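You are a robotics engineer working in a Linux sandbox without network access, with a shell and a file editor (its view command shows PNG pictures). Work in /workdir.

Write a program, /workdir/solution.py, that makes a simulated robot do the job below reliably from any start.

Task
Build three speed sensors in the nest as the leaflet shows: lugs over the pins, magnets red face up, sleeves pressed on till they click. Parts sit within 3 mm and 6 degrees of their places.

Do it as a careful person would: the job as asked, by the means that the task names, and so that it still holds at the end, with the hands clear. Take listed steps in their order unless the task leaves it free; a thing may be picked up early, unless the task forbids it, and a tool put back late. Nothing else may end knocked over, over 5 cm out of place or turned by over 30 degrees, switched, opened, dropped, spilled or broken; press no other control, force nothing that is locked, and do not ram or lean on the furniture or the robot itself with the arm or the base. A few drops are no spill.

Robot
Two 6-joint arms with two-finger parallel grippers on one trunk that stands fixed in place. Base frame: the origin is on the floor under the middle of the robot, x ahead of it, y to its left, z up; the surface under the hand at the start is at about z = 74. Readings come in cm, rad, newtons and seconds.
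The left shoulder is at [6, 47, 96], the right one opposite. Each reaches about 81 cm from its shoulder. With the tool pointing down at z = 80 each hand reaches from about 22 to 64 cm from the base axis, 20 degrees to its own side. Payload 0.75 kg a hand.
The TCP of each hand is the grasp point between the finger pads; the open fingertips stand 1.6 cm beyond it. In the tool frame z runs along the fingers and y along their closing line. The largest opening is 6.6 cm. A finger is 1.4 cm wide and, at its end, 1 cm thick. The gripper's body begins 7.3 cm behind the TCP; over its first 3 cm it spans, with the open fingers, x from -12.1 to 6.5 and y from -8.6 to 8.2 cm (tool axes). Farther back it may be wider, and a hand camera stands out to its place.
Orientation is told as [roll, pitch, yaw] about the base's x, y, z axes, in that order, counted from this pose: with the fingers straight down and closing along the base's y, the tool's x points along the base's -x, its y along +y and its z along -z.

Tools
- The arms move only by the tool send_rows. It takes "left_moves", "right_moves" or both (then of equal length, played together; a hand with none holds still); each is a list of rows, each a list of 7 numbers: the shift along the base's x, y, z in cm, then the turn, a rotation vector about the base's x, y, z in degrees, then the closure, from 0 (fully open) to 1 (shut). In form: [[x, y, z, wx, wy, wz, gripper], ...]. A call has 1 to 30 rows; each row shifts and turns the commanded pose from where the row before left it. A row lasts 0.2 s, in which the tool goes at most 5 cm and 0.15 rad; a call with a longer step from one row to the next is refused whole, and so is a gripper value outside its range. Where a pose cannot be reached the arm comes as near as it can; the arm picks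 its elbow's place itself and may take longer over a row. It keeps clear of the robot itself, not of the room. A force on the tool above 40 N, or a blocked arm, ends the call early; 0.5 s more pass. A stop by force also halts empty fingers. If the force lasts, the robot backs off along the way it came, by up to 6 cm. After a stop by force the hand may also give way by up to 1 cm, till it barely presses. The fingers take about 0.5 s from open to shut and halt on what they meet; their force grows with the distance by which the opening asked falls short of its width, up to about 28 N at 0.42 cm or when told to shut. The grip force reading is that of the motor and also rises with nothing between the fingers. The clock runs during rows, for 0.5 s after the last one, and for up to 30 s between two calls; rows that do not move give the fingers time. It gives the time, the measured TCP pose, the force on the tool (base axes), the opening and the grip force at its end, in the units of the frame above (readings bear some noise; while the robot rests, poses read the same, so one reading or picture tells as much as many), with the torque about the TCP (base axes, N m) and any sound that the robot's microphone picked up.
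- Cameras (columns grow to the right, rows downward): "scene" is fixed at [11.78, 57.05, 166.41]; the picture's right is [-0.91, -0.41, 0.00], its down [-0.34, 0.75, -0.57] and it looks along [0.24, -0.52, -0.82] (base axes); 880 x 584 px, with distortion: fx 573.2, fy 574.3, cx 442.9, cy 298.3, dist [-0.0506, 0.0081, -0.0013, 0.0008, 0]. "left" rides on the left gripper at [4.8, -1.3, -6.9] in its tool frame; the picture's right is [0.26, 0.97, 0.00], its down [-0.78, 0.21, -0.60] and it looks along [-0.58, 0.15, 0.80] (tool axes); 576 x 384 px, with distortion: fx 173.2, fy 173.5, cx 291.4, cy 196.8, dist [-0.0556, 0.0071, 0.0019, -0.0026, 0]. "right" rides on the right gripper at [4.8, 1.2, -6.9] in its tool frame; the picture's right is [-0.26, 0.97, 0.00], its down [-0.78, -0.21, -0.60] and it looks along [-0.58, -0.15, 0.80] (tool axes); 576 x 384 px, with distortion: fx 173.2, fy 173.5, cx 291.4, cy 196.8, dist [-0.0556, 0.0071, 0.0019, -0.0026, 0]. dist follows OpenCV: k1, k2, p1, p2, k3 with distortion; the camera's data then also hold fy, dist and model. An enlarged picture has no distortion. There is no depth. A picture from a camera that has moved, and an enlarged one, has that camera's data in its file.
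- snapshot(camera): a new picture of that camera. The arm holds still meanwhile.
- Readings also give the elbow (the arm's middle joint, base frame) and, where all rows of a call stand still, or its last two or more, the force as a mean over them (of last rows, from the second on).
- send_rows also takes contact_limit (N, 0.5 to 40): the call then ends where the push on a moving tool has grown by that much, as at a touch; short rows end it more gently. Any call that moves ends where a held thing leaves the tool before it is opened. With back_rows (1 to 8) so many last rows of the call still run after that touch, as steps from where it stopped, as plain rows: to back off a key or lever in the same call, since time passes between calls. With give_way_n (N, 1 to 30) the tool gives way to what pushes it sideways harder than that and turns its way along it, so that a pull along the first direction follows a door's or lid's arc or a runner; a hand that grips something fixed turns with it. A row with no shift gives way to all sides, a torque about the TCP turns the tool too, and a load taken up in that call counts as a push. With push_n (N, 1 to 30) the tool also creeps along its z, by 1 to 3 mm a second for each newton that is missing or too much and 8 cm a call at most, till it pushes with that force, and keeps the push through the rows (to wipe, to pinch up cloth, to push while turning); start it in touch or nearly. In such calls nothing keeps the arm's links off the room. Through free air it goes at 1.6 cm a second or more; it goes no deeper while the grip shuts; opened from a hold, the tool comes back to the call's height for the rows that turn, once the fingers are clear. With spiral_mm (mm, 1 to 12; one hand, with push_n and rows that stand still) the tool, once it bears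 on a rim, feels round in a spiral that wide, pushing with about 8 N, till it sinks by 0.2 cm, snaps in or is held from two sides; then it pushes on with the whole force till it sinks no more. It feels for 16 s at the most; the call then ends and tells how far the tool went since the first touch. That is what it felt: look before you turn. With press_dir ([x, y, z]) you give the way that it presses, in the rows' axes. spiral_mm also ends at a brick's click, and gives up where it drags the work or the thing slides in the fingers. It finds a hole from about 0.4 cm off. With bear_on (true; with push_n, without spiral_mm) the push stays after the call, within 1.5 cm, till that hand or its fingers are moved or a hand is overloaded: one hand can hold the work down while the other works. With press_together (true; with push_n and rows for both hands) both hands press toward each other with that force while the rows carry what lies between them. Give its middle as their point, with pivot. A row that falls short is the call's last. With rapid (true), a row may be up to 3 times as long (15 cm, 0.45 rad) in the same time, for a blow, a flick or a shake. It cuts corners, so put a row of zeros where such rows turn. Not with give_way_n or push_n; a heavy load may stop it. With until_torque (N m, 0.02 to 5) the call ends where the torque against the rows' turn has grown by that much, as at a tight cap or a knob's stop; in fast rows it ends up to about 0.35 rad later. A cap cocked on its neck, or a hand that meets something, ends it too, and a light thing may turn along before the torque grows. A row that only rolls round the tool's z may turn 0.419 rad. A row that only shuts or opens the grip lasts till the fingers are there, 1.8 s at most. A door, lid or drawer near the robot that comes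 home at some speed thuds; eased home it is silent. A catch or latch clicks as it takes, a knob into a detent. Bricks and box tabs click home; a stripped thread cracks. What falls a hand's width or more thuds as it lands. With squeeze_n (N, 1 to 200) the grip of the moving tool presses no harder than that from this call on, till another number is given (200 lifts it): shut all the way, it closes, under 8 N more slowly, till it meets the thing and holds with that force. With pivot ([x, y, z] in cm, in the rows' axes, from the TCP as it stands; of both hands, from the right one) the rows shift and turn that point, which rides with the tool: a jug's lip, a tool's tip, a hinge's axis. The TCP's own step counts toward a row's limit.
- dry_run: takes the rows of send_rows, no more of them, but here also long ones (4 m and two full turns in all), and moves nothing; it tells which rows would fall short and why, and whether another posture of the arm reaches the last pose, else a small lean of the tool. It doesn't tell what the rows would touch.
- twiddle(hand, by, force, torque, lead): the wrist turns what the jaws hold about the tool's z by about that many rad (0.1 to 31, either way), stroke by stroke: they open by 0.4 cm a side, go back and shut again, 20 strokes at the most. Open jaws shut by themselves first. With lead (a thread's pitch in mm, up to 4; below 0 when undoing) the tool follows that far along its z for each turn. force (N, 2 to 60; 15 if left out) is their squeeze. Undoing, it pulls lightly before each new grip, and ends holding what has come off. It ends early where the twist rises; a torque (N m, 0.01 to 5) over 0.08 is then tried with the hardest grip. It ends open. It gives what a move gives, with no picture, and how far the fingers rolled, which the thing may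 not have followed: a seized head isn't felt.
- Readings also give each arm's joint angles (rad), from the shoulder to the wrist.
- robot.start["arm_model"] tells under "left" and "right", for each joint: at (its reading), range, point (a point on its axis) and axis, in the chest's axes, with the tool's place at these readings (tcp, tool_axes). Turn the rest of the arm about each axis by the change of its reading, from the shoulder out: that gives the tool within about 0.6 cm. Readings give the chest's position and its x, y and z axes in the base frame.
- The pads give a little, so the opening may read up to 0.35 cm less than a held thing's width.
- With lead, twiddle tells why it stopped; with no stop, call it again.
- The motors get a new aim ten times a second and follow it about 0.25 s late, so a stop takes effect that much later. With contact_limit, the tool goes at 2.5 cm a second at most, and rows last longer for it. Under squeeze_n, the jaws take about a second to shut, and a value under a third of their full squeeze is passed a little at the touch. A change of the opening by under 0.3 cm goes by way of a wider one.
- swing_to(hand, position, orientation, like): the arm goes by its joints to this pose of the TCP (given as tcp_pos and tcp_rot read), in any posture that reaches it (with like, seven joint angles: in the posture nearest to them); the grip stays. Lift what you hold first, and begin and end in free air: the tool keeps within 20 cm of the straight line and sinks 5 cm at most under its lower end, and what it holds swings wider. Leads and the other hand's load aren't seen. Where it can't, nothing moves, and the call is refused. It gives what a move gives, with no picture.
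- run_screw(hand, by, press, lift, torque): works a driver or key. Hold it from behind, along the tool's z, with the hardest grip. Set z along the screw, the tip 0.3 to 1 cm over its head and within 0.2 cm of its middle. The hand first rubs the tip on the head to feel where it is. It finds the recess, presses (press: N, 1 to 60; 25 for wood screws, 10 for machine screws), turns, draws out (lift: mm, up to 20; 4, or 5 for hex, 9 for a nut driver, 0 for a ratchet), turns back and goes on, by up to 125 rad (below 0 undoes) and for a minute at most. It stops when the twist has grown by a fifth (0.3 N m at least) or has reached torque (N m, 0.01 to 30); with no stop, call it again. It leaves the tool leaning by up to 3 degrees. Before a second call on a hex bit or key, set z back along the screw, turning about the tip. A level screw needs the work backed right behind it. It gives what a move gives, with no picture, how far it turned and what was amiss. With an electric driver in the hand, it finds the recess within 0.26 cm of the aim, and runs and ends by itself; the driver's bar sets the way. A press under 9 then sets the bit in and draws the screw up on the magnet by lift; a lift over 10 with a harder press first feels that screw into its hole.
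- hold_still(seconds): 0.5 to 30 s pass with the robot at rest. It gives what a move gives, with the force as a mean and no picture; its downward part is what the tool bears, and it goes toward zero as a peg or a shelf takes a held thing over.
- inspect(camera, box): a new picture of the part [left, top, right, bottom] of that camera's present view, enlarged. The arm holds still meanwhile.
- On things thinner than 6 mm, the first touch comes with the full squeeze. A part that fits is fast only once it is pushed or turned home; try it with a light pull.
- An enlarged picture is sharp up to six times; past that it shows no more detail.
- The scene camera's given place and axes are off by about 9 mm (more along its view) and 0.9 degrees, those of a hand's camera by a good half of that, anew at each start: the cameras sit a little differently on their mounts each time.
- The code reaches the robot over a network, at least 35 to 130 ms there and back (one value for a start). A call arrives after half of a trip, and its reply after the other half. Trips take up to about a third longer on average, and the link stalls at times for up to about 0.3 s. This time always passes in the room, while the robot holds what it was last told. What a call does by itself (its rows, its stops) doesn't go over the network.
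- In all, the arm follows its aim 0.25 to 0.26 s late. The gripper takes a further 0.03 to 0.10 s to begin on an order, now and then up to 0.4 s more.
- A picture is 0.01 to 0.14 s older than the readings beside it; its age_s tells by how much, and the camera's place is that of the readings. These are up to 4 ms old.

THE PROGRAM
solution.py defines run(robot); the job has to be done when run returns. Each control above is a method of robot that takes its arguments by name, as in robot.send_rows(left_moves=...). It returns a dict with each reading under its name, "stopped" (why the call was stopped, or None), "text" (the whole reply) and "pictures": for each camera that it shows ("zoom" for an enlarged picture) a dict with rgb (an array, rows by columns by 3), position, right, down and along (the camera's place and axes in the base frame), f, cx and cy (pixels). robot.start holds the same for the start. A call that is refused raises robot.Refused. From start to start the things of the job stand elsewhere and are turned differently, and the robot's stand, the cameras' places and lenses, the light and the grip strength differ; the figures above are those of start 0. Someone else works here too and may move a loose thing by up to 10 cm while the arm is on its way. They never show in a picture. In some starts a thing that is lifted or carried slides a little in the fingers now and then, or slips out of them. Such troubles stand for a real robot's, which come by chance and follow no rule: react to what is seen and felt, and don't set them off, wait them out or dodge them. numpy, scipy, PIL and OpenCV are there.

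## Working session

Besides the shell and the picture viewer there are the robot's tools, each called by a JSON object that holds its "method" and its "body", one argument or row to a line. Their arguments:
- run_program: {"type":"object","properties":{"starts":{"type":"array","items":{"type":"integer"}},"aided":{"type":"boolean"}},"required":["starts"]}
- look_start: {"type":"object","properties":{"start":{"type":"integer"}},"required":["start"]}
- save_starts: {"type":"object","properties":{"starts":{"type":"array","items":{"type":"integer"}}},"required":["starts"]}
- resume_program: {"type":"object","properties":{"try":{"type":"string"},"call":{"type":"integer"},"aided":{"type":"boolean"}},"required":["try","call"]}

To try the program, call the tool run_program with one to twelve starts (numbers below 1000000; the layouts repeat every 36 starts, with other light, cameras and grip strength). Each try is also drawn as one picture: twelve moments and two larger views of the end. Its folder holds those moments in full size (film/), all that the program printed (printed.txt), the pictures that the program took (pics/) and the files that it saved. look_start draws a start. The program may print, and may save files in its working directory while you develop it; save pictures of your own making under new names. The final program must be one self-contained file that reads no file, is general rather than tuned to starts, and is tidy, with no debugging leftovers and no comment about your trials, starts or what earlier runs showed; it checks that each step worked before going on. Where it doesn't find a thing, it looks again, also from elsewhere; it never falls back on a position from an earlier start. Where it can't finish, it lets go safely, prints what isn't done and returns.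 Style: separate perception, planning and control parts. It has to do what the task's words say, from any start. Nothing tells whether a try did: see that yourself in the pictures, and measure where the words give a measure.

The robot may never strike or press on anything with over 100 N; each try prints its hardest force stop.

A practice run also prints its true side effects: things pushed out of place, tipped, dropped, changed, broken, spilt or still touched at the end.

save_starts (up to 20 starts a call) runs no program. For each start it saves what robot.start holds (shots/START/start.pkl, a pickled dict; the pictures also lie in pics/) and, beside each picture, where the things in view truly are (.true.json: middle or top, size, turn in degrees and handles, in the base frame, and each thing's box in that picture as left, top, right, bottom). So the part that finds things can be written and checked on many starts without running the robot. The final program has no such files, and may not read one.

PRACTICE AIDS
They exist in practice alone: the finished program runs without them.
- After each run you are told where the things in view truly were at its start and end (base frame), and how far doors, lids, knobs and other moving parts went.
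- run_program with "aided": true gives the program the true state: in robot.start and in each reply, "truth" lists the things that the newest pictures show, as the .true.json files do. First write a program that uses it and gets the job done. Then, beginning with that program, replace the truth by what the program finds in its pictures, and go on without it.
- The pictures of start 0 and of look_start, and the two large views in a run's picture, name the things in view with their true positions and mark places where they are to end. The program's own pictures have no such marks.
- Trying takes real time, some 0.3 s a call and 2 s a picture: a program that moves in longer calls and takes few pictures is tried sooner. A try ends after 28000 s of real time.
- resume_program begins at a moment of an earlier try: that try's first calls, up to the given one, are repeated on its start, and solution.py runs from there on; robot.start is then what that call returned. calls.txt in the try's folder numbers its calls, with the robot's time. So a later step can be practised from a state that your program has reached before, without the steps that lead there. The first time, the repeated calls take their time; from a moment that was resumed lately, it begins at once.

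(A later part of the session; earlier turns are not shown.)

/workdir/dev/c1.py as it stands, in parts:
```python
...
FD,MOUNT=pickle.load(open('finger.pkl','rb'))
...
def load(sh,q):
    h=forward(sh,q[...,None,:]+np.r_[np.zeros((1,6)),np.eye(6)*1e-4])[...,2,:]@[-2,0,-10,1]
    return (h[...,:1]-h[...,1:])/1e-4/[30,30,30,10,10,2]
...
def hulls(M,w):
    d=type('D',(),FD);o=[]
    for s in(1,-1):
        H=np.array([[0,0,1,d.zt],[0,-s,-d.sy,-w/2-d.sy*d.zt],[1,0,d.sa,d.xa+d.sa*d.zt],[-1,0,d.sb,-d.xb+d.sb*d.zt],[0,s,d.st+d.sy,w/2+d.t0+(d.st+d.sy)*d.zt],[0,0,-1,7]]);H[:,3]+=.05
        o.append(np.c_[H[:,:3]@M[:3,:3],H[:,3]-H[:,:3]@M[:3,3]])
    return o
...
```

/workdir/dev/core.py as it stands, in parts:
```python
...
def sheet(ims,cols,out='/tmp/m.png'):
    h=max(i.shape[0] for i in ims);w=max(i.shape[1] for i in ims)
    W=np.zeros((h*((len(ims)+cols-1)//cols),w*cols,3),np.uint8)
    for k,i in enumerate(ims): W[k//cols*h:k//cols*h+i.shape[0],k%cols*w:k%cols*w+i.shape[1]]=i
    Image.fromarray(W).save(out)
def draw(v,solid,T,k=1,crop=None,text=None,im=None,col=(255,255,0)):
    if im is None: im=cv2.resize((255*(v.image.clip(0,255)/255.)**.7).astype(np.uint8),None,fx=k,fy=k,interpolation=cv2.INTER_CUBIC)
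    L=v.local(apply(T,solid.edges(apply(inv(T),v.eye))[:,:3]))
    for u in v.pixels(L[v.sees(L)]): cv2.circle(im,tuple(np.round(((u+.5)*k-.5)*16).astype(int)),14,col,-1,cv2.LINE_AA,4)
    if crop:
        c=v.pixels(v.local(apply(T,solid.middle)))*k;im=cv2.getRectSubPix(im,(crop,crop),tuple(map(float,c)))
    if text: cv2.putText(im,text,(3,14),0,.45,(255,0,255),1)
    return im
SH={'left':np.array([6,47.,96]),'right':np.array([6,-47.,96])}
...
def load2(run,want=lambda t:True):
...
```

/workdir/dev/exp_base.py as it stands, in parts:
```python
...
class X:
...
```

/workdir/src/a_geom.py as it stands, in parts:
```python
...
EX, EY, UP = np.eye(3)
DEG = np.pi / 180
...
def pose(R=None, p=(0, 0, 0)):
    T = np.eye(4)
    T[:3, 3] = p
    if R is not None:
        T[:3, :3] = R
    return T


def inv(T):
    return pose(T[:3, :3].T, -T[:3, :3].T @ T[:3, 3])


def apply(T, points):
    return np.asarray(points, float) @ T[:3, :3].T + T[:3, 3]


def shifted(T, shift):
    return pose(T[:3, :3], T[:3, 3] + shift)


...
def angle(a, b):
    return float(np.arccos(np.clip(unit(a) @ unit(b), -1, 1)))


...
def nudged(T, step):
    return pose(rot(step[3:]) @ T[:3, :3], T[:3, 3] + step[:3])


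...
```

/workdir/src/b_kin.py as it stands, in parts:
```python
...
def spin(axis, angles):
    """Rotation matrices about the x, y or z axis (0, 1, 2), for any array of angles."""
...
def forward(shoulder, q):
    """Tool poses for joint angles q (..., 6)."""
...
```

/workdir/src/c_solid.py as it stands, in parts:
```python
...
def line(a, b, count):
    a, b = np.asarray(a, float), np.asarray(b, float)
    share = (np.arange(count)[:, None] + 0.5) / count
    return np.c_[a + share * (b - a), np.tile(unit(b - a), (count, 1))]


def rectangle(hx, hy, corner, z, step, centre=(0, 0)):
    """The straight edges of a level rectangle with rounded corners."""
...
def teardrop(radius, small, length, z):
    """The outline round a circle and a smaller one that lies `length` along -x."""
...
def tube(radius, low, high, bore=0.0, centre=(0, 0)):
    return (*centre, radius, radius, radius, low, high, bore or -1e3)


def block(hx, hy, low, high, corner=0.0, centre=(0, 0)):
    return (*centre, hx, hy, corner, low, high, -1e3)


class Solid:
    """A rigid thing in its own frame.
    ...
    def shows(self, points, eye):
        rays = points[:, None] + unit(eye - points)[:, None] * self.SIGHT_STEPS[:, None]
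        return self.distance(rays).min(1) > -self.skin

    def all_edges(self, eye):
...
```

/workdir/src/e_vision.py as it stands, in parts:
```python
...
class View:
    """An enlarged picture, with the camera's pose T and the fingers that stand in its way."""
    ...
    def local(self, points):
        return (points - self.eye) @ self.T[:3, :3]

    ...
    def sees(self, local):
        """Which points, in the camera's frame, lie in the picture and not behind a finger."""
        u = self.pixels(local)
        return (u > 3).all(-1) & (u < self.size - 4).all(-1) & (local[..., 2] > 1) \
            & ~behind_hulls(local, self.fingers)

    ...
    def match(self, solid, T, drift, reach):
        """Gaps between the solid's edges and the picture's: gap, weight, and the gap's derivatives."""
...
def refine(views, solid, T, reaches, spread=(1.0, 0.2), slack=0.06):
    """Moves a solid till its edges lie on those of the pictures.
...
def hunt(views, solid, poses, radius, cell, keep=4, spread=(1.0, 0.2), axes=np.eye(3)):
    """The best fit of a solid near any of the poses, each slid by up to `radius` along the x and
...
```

```bash
cd /workdir/dev; export OMP_NUM_THREADS=1; cat > d1.py <<'E'
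from c1 import *
CAL=pickle.load(open('calib.pkl','rb'))
def calibrated(s,want):
    V=load2(f'011_start{s}',want)
    for v in V:
        p=CAL[s,v.hand];v.fingers=hulls(MOUNT[s,v.hand],v.width)
        v.T=shifted(forward(SH[v.hand],v.q+p[:6]+p[6:12]*load(SH[v.hand],v.q))@nudged(np.eye(4),p[12:])@MOUNT[s,v.hand],[0,0,76.5-CAL[s][2,3]])
    return V
def head(D):
    d=type('D',(),D)
    cr=[teardrop(d.R,d.r,d.L,z) for z in(0,d.t)]+[arc(r,z,14,(-d.L,0)) for r in(d.e0,d.e1) for z in(0,d.t)]
    cr+=[arc(d.br,d.t,24),arc(d.br,d.bh-d.bc,24),arc(d.pr,d.bh,10),arc(d.tr,d.ph,8),rectangle(d.px,d.py,.15,-d.pd,.25),rectangle(d.px,d.py,.15,0,.25)]
    cr+=[line([x*(d.px-.04),y*(d.py-.04),-d.pd],[x*(d.px-.04),y*(d.py-.04),0],8) for x in(1,-1) for y in(1,-1)]
    bd=[tube(d.R+(d.r-d.R)*k,0,d.t,centre=(-d.L*k,0)) for k in(0,.25,.5,.75,1)]+[tube(d.br,0,d.bh-d.bc),tube(d.br-d.bc,0,d.bh),tube(d.pr,0,d.ph-.1),block(d.px,d.py,-d.pd,0,.15)]
    mk={'dark':[arc(1.25,z,8) for z in(0,d.t)]+[arc(d.R,.45,6,(0,0),-1.8,1.8),arc(d.br,1.6,8),arc(.6,d.bh,4),rectangle(d.px,d.py,.3,-.8,1)],'brass':[arc((d.e0+d.e1)/2,z,6,(-d.L,0)) for z in(0,d.t)]}
    return Solid(cr,bd,[(d.R,0,d.t,0),(d.r,0,d.t,-d.L),(d.br,d.t,d.bh-d.bc,0),(d.pr,d.bh,d.ph-.2,0)],mk)
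def ring(D):
    d=type('D',(),D)
    return Solid([arc(d.ri,z,40) for z in(0,d.h)]+[arc(d.R,z,48) for z in(d.c,d.h-d.c)]+[arc(d.rt,d.h,40),arc(d.rt,0,40)],[tube(d.R,d.c,d.h-d.c,d.ri),tube(d.rt,0,d.h,d.ri)],[(d.R,d.c,d.h-d.c,0)],{'green':[arc(1.12,z,12) for z in(0,d.h)]})
def magnet(D):
    d=type('D',(),D)
    return Solid([arc(d.ri,z,20) for z in(0,d.h)]+[arc(d.R,z,40) for z in(d.c,d.h-d.c)],[tube(d.R,d.c,d.h-d.c,d.ri),tube(d.R-d.c,0,d.h,d.ri)],[(d.R,d.c,d.h-d.c,0)],{'red':[arc(.6,d.h,12)],'dark':[arc(d.R,.35,8)]})
def coil(D):
    d=type('D',(),D)
    return Solid([arc(d.ri,z,20) for z in(0,d.h)]+[arc(d.R,z,40) for z in(0,d.t,d.h-d.t,d.h)],[tube(d.R,0,d.t,d.ri),tube(d.R,d.h-d.t,d.h,d.ri),tube(d.rw,0,d.h,d.ri)],[(d.rw,d.t,d.h-d.t,0)],{'copper':[arc(d.rw,z,10) for z in(.5,1.1)],'pale':[arc(.6,z,8) for z in(0,d.h)]})
def sleeve(D):
    d=type('D',(),D)
    return Solid([arc(d.R,z,48) for z in(0,d.g,d.h-d.c)]+[arc(d.rt,d.h,48),arc(d.ri,0,40)],[tube(d.R,0,d.h-d.c,d.ri),tube(d.rt,d.h-.2,d.h)],[(d.R,0,d.h-d.c,0)])
MK={'head':(head,dict(R=1.5,r=.75,L=2.3,t=.9,e0=.3,e1=.45,br=.95,bh=2.3,bc=.1,pr=.275,tr=.18,ph=5.,px=.65,py=.85,pd=1.5)),
'ring':(ring,dict(ri=1.,R=1.35,rt=1.27,h=.8,c=.15)),'magnet':(magnet,dict(ri=.335,R=.85,h=.8,c=.04)),'coil':(coil,dict(ri=.335,R=.85,h=1.6,t=.1,rw=.8)),'sleeve':(sleeve,dict(R=1.25,rt=1.13,h=3.55,c=.12,g=.55,ri=1.))}
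def rest(solid,R,xy,floor):
    T=pose(R,np.r_[xy,0]-R@solid.middle);return shifted(T,[0,0,floor-apply(T,solid.creases[:,:3])[:,2].min()])
if __name__=='__main__':
  G=[]
  for s in (4,19,10,18,14,7):
    V=calibrated(s,lambda t:isinstance(t,dict))
    for _,W in itertools.groupby(V,lambda v:str(v.tag)):
        W=list(W);t=W[0].tag;k=t['name'].split()[1];so=MK[k][0](MK[k][1]);t0=time.time()
        if (s,W[0].hand) in((10,'right'),(18,'right')): continue
        tl=t['tilt']*DEG;ys=np.arange(0,360,15)*DEG
        Rs=[spin(2,a)@spin(1,tl)@spin(2,b) for a in (ys if tl>.1 else [0]) for b in (ys[::(1 if tl<.1 else 2)] if k=='head' else [0])]
        f=hunt(W[:3],so,[rest(so,R,t['centre'][:2],fl) for R in Rs for fl in((74,74.8) if tl<.1 else (74,))],1.6,.18,8);f=refine(W,so,f.T,[6,4,3,2])
        print(s,k,t['centre'],t['tilt'],'->',apply(f.T,so.middle).round(2),round(angle(f.T[:3,2],UP)/DEG,1),round(f.edges,2),round(f.colour,2),round(time.time()-t0,1))
        G.append((s,k,W,f,t))
  pickle.dump([(s,k,[(v.image.round().clip(0,255).astype(np.uint8),v.f,v.centre,v.T,v.fingers) for v in W],f.T,f.edges,t) for s,k,W,f,t in G],open('/tmp/parts.pkl','wb'))
E
timeout 500 python3 d1.py
```

```text
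4 head [34.8, 2.7, 74.9] 107 -> [35.14  2.61 75.02] 107.2 0.68 0.62 3.0
4 head [30.8, 12.0, 77.2] 0 -> [31.21 11.96 77.32] 0.7 0.59 0.89 1.1
4 magnet [33.8, 28.8, 74.4] 0 -> [34.16 28.72 74.3 ] 0.5 0.8 0.91 0.1
4 magnet [32.1, -10.0, 74.4] 0 -> [ 32.46 -10.09  74.41] 0.1 0.94 0.91 0.1
4 sleeve [34.1, -20.3, 75.8] 0 -> [ 34.43 -20.54  75.61] 0.1 0.16 1.0 0.2
4 ring [36.1, -27.7, 75.2] 0 -> [ 36.39 -27.73  75.36] 0.1 0.65 1.0 0.2
4 coil [40.3, -51.6, 74.8] 0 -> [ 40.51 -51.71  74.89] 2.1 0.56 0.83 0.2
19 magnet [36.9, 4.4, 74.8] 34 -> [36.98  4.92 74.74] 33.9 0.93 0.98 0.4
19 magnet [27.2, 29.0, 74.4] 0 -> [26.93 29.52 74.25] 0.3 0.93 0.95 0.1
19 coil [28.2, 0.6, 74.8] 0 -> [28.24  0.92 74.8 ] 1.0 0.56 0.83 0.2
19 head [36.6, 19.5, 78.0] 0 -> [36.58 20.04 77.97] 0.3 0.61 0.85 1.2
19 sleeve [27.3, -33.2, 75.2] 90 -> [ 28.34 -32.89  74.96] 90.5 0.58 1.0 0.6
19 sleeve [35.3, -22.2, 75.2] 90 -> [ 35.92 -21.58  75.02] 89.6 0.43 1.0 0.5
19 ring [26.5, -38.5, 74.4] 0 -> [ 27.44 -38.21  74.54] 0.5 0.54 0.89 0.2
19 head [27.0, -12.1, 77.2] 0 -> [ 27.39 -11.81  77.42] 0.5 0.56 0.81 1.1
19 sleeve [33.8, -50.3, 75.8] 0 -> [ 35.08 -50.03  75.41] 0.3 0.32 1.0 0.2
19 coil [49.4, -12.9, 74.8] 0 -> [ 49.82 -12.03  74.73] 1.0 0.58 0.82 0.2
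10 magnet [34.3, 22.5, 74.8] 44 -> [34.43 22.16 74.86] 43.4 0.78 0.9 0.4
10 head [47.2, 34.2, 77.2] 0 -> [47.52 33.98 77.28] 0.2 0.59 0.78 1.3
18 head [48.3, 12.7, 76.9] 59 -> [47.86 12.89 76.87] 58.7 0.62 0.8 3.0
18 head [33.9, 7.1, 77.2] 0 -> [33.44  7.31 77.43] 0.6 0.53 0.84 1.2
18 magnet [42.0, 26.1, 75.2] 0 -> [41.54 26.33 75.15] 0.5 0.93 0.94 0.1
18 coil [56.7, 6.5, 74.8] 0 -> [56.21  6.75 74.8 ] 0.5 0.65 0.81 0.2
14 head [41.3, 5.3, 75.4] 83 -> [41.53  5.82 75.69] 83.3 0.4 0.83 3.0
14 head [34.3, 27.6, 77.2] 0 -> [34.39 27.88 77.41] 0.5 0.45 0.83 1.2
14 magnet [56.0, 0.9, 74.4] 0 -> [56.39  1.42 74.48] 0.2 0.92 0.98 0.1
14 sleeve [39.4, -27.5, 75.2] 90 -> [ 40.16 -27.06  75.08] 89.7 0.48 1.0 0.6
14 ring [32.4, -39.8, 74.4] 0 -> [ 33.21 -39.55  74.49] 0.5 0.6 1.0 0.2
14 sleeve [35.3, -16.2, 75.8] 0 -> [ 35.85 -15.76  75.63] 0.2 0.36 1.0 0.2
14 magnet [35.6, -4.4, 74.4] 0 -> [36.06 -4.11 74.43] 0.5 0.67 0.91 0.1
14 coil [54.7, -23.9, 74.8] 0 -> [ 55.31 -23.32  74.85] 0.3 0.63 0.75 0.2
7 ring [32.1, 3.0, 74.4] 0 -> [32.54  3.22 74.51] 0.2 0.61 1.0 0.2
7 head [33.4, 26.6, 77.2] 0 -> [33.76 26.94 77.2 ] 0.4 0.58 0.79 1.2
7 magnet [36.4, 38.1, 74.4] 0 -> [36.75 38.36 74.29] 0.1 0.96 0.83 0.1
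7 coil [53.9, 6.3, 74.8] 0 -> [54.43  6.63 74.73] 1.7 0.64 0.81 0.2
7 ring [35.3, -30.7, 75.1] 36 -> [ 36.06 -30.45  75.2 ] 35.9 0.61 0.94 0.6
7 coil [30.0, -37.5, 74.8] 0 -> [ 30.91 -37.21  74.75] 0.7 0.6 0.79 0.2
7 sleeve [34.5, -9.6, 75.8] 0 -> [35.09 -9.23 75.64] 0.2 0.35 1.0 0.2
7 ring [36.5, -3.1, 74.4] 0 -> [36.96 -2.77 74.54] 0.6 0.58 1.0 0.2
```

```bash
cd /workdir/dev; export OMP_NUM_THREADS=1; cat > d2.py <<'E'
from d1 import *
def mkview(a):
    v=View.__new__(View);v.image=a[0].astype(np.float32);v.f,v.centre,v.T,v.fingers=a[1:];v.size=np.array([576,384]);v.bright=float(np.percentile(v.image[::8,::8].max(-1),70))+1;return v
def fitdims(G,mk,D,reaches,fixed=()):
    K=[k for k in D if k not in fixed]
    for reach in reaches:
        so=mk(D);sos=[mk(dict(D,**{k:D[k]+1e-4})) for k in K];H=np.eye(len(K))*100;b=np.zeros(len(K));sc=[]
        for g in G:
            W=g[0];f=refine(W,so,g[1],[reach+3,reach+1,reach]);T=g[1]=f.T;sc.append(f.edges)
            n=len(K)+6+3*len(W);A=np.zeros((n,n));c=np.zeros(n)
            for i,v0 in enumerate(W):
                f1=refine([v0],so,T,[reach+3,reach],(.07,.002));v=copy.copy(v0);v.T=T@inv(f1.T)@v0.T;v.T=shifted(v0.T,T[:3,3]-f1.T[:3,3]);sh=v.T[:3,3]-v0.T[:3,3]
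                eye=apply(inv(T),v.eye);E=so.all_edges(eye);m=so.shows(E[:,:3],eye)&v.sees(v.local(apply(T,E[:,:3])))
                gap,w,J,nm=v.match(so,T,np.zeros(2),reach)
                if len(gap)!=m.sum(): continue
                w=w/(1+(gap/(.45*reach))**2)**2;R=np.zeros((len(gap),n));R[:,len(K):len(K)+6]=J;sl=slice(len(K)+6+3*i,len(K)+9+3*i);R[:,sl]=-J[:,:3]
                for j,s2 in enumerate(sos):
                    E2=s2.all_edges(eye)
                    if len(E2)==len(E): R[:,j]=(((E2-E)[m,:3]@T[:3,:3].T)*J[:,:3]).sum(1)/1e-4
                A+=R.T*w@R;c+=R.T@(w*gap);A[sl,sl]+=np.eye(3)/.05**2;c[sl]-=sh/.05**2
            k=len(K);A[k:k+6,k:k+6]+=np.eye(6);X=np.linalg.solve(A[k:,k:],A[k:,:k]);H+=A[:k,:k]-A[:k,k:]@X;b+=c[:k]-X.T@c[k:]
        x=np.linalg.solve(H,b);D=dict(D,**{k:D[k]+a for k,a in zip(K,x)})
    print({k:round(float(a),3) for k,a in D.items()},np.sqrt(np.diag(np.linalg.inv(H)))*.5,np.round(sc,2));return D
if __name__=='__main__':
    P=pickle.load(open('/tmp/parts.pkl','rb'));ims=[];out={}
    for k,(mk,D) in MK.items():
        G=[[[mkview(a) for a in W],T] for s,kk,W,T,e,t in P if kk==k and e>.3]
        D=out[k]=fitdims(G,mk,D,[6,6,5,4,4,3,3,2,2,2])
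        print('  lows',np.round([apply(T,mk(D).creases[:,:3])[:,2].min() for W,T in G],2))
        ims+=[draw(G[i][0][j],mk(D),G[i][1],1.2 if k in('head','sleeve') else 2,420) for i,j in((0,1),(1,2),(2,3),(-1,0))]
    sheet(ims,4);pickle.dump(out,open('dims.pkl','wb'))
E
timeout 560 python3 d2.py
```

```text
{'R': 1.495, 'r': 0.793, 'L': 2.345, 't': 0.903, 'e0': 0.328, 'e1': 0.475, 'br': 0.941, 'bh': 2.31, 'bc': 0.152, 'pr': 0.297, 'tr': 0.197, 'ph': 5.004, 'px': 0.646, 'py': 0.845, 'pd': 1.5} [0.001 0.001 0.001 0.001 0.001 0.001 0.001 0.002 0.002 0.    0.001 0.002 0.001 0.001 0.002] [0.68 0.88 0.88 0.9  0.87 0.86 0.86 0.81 0.84 0.69]
  lows [73.93 74.02 74.74 74.07 74.06 73.96 74.03 74.05 74.11 73.98]
{'ri': 0.985, 'R': 1.356, 'rt': 1.278, 'h': 0.796, 'c': 0.105} [0.001 0.001 0.001 0.001 0.001] [0.77 0.61 0.69 0.72 0.64 0.8 ]
  lows [74.86 74.   73.96 74.15 74.07 74.16]
{'ri': 0.333, 'R': 0.85, 'h': 0.803, 'c': 0.049} [0.    0.    0.002 0.001] [0.7  0.94 0.94 0.85 0.77 0.85 0.81 0.82 0.81]
  lows [73.91 74.04 74.   73.89 74.02 74.74 74.12 74.05 73.92]
{'ri': 0.332, 'R': 0.849, 'h': 1.53, 't': 0.058, 'rw': 0.811} [0.    0.    0.001 0.001 0.001] [0.63 0.58 0.7  0.63 0.65 0.74 0.58]
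  lows [74.14 74.02 74.06 74.03 74.08 74.07 73.98]
{'R': 1.232, 'rt': 1.103, 'h': 3.561, 'c': 0.15, 'g': 0.543, 'ri': 0.99} [0.001 0.001 0.002 0.001 0.001 0.001] [0.64 0.47 0.82 0.51 0.63 0.63]
  lows [73.95 73.96 73.88 73.9  74.04 74.09]
```

View /tmp/m.png

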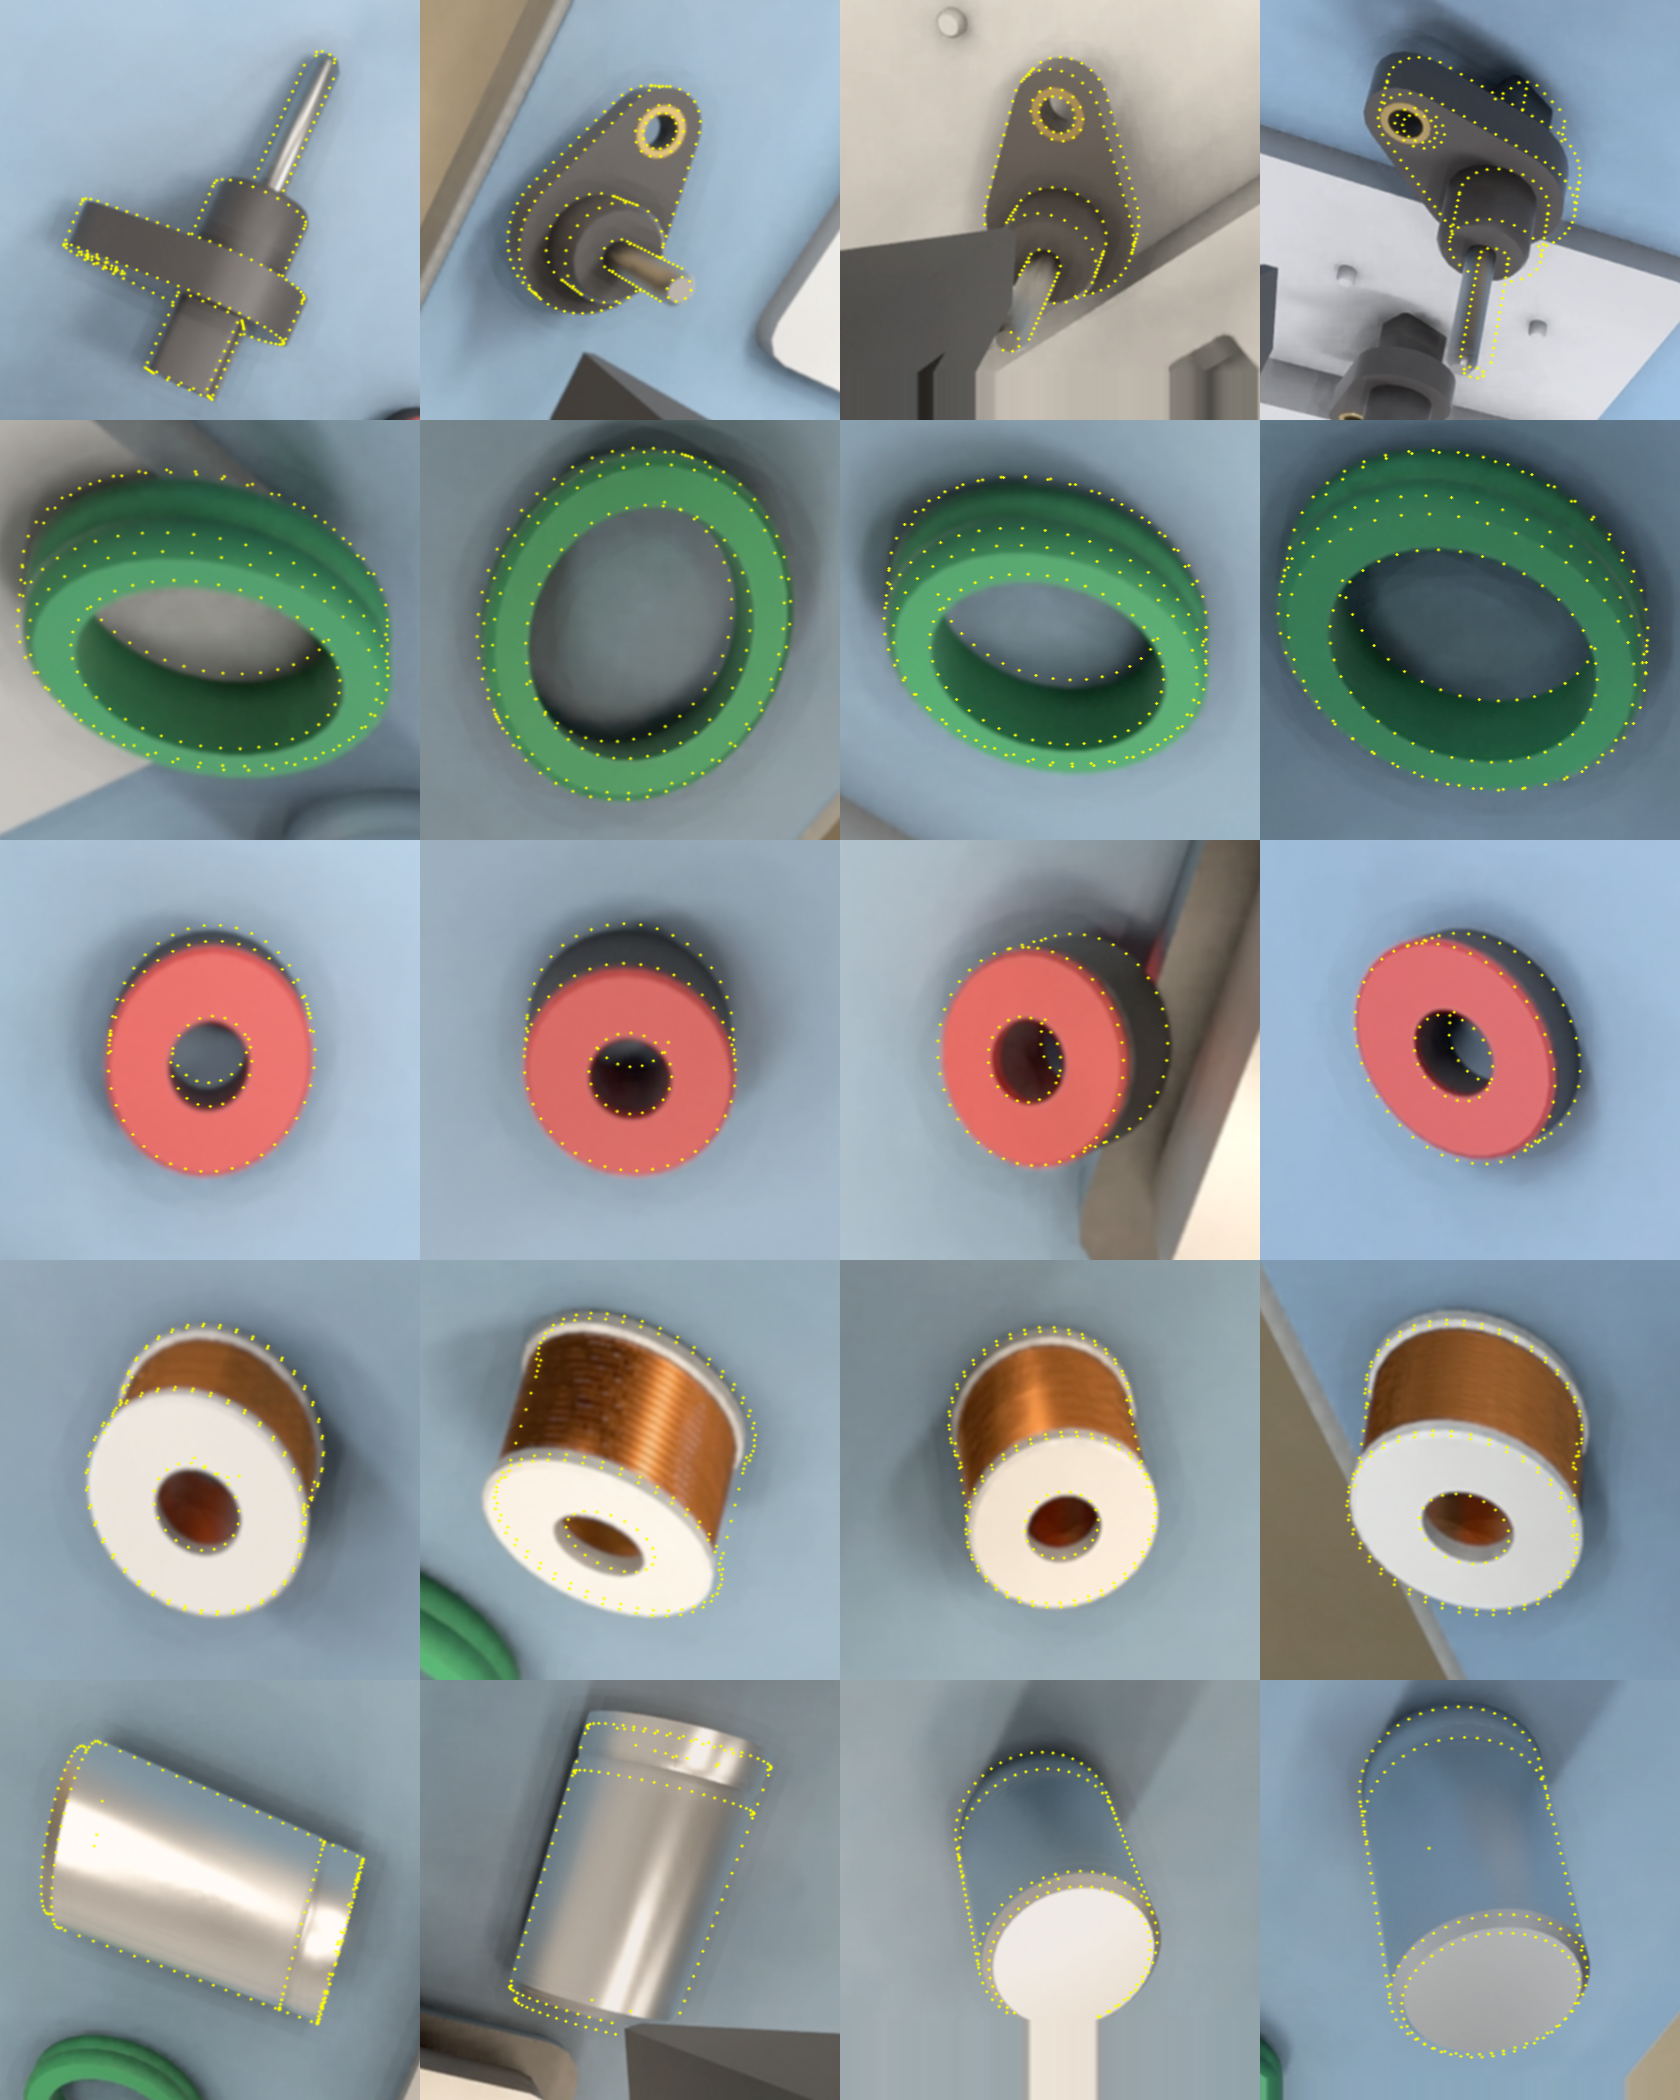

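```bash
cd /workdir; ls; ls src dev runs; cat src/a_geom.py src/b_kin.py
```

```text
dev
mont.py
pics
runs
shots
solution.py
src
start0
dev:
a1.py
a2.py
a3.py
a4.py
a5.py
base0.py
c1.py
cal1.pkl
cal2.pkl
cal3_12.pkl
cal3_16.pkl
cal3_5.pkl
calib.pkl
core.py
d1.py
d2.py
dims.pkl
e_data.py
exp_base.py
f0.py
f1.py
finger.pkl
kin.py
n1.py
n2.py
n3.py
n4.py
n5.py
n6.py
nestD.pkl
p1.py
p2.py
p3.py
util.py
vis0.py

runs:
002_start0
003_start4
004_start0
005_start0
005_start10
005_start13
006_start0
007_start12
007_start16
007_start5
008_start0
009_start0
010_start0
011_start10
011_start14
011_start18
011_start19
011_start4
011_start7

src:
a_geom.py
b_kin.py
c_solid.py
e_vision.py
import copy
import itertools
from dataclasses import dataclass

import cv2
import numpy as np
from scipy.spatial.transform import Rotation

# ======================================================================================
# GEOMETRY: poses are 4 x 4 matrices, lengths cm, angles rad
# ======================================================================================

EX, EY, UP = np.eye(3)
DEG = np.pi / 180


def unit(v):
    v = np.asarray(v, float)
    return v / (np.linalg.norm(v, axis=-1, keepdims=True) + 1e-12)


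def norm(v):
    return float(np.linalg.norm(v))


def rot(vector):
    return cv2.Rodrigues(np.asarray(vector, float))[0]


def rotvec(R):
    return Rotation.from_matrix(R).as_rotvec()


def pose(R=None, p=(0, 0, 0)):
    T = np.eye(4)
    T[:3, 3] = p
    if R is not None:
        T[:3, :3] = R
    return T


def inv(T):
    return pose(T[:3, :3].T, -T[:3, :3].T @ T[:3, 3])


def apply(T, points):
    return np.asarray(points, float) @ T[:3, :3].T + T[:3, 3]


def shifted(T, shift):
    return pose(T[:3, :3], T[:3, 3] + shift)


def turned(T, vector, about):
    R = rot(vector)
    return pose(R @ T[:3, :3], about + R @ (T[:3, 3] - about))


def between(a, b):
    """Rotation vector of the shortest turn that takes direction a to direction b."""
    axis = np.cross(unit(a), unit(b))
    if norm(axis) < 1e-9:
        axis = np.cross(a, EX if abs(unit(a)[0]) < 0.9 else EY) * 1e-9
    return axis / norm(axis) * np.arctan2(norm(axis), unit(a) @ unit(b))


def angle(a, b):
    return float(np.arccos(np.clip(unit(a) @ unit(b), -1, 1)))


def wrap(a):
    return (a + np.pi) % (2 * np.pi) - np.pi


def heading(v):
    return float(np.arctan2(v[1], v[0]))


def direction(azimuth):
    return np.array([np.cos(azimuth), np.sin(azimuth), 0.0])


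def difference(A, B):
    """Shift and turn (six numbers, outer axes) that take pose B to pose A."""
    return np.r_[A[:3, 3] - B[:3, 3], rotvec(A[:3, :3] @ B[:3, :3].T)]


def nudged(T, step):
    return pose(rot(step[3:]) @ T[:3, :3], T[:3, 3] + step[:3])


def blend(A, B, share):
    return nudged(A, difference(B, A) * share)


# ======================================================================================
# KINEMATICS
# ======================================================================================

UPPER_ARM, FOREARM, HAND = np.hypot(6.0, 30.0), 30.0, 20.0
ARM_BEND = np.arctan2(30.0, 6.0)
FLANGE = np.array([[0, 0, 1], [0, 1, 0], [-1, 0, 0.0]])
DOWN = np.diag([-1.0, 1.0, -1.0])
JOINT_LOW = np.array([-2.6, -1.5, 0.42, -2.6, 0.22, -2.95])     # clear of stops and singular postures
JOINT_HIGH = np.array([2.6, 1.15, 2.9, 2.6, 2.12, 2.95])


def spin(axis, angles):
    """Rotation matrices about the x, y or z axis (0, 1, 2), for any array of angles."""
    angles = np.asarray(angles, float)
    R = np.zeros(angles.shape + (3, 3))
    i, j = (axis + 1) % 3, (axis + 2) % 3
    R[..., axis, axis] = 1
    R[..., i, i] = R[..., j, j] = np.cos(angles)
    R[..., j, i] = np.sin(angles)
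    R[..., i, j] = -np.sin(angles)
    return R


def tool_axes(azimuth, lean=0.0):
    """The tool pointing down, hand camera away from `azimuth`, fingers leaning towards it."""
    return spin(2, azimuth) @ spin(1, -np.asarray(lean)) @ DOWN


def forward(shoulder, q):
    """Tool poses for joint angles q (..., 6)."""
    upper = spin(2, q[..., 0]) @ spin(1, q[..., 1])
    fore = upper @ spin(1, q[..., 2] - np.pi / 2)
    hand = fore @ spin(0, q[..., 3]) @ spin(1, q[..., 4]) @ spin(0, q[..., 5])
    T = np.zeros(q.shape[:-1] + (4, 4))
    T[..., :3, :3] = hand @ FLANGE
    T[..., :3, 3] = shoulder + upper @ [6.0, 0, 30] + FOREARM * fore[..., 0] + HAND * hand[..., 0]
    T[..., 3, 3] = 1
    return T


def inverse(shoulder, T):
    """Joint angles, elbow up, for tool poses T (..., 4, 4); out of reach the arm is stretched."""
    w = T[..., :3, 3] - HAND * T[..., :3, 2] - shoulder
    span = np.linalg.norm(w, axis=-1)
    rise = np.arcsin(w[..., 2] / span)
    spread = (UPPER_ARM ** 2 - FOREARM ** 2) / span
    q0 = np.arctan2(w[..., 1], w[..., 0])
    q1 = ARM_BEND - rise - np.arccos(np.clip((span + spread) / (2 * UPPER_ARM), -1, 1))
    slope = np.arccos(np.clip((span - spread) / (2 * FOREARM), -1, 1)) - rise
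    M = np.swapaxes(spin(2, q0) @ spin(1, slope), -1, -2) @ T[..., :3, :3] @ FLANGE.T
    return np.stack([q0, q1, np.pi / 2 + slope - q1, np.arctan2(M[..., 1, 0], -M[..., 2, 0]),
                     np.arccos(np.clip(M[..., 0, 0], -1, 1)),
                     np.arctan2(M[..., 0, 1], M[..., 0, 2])], -1)


def joint_room(q):
    """How far (rad) the joints are inside their comfortable ranges; below 0 outside."""
    return np.minimum(q - JOINT_LOW, JOINT_HIGH - q).min(-1)
```

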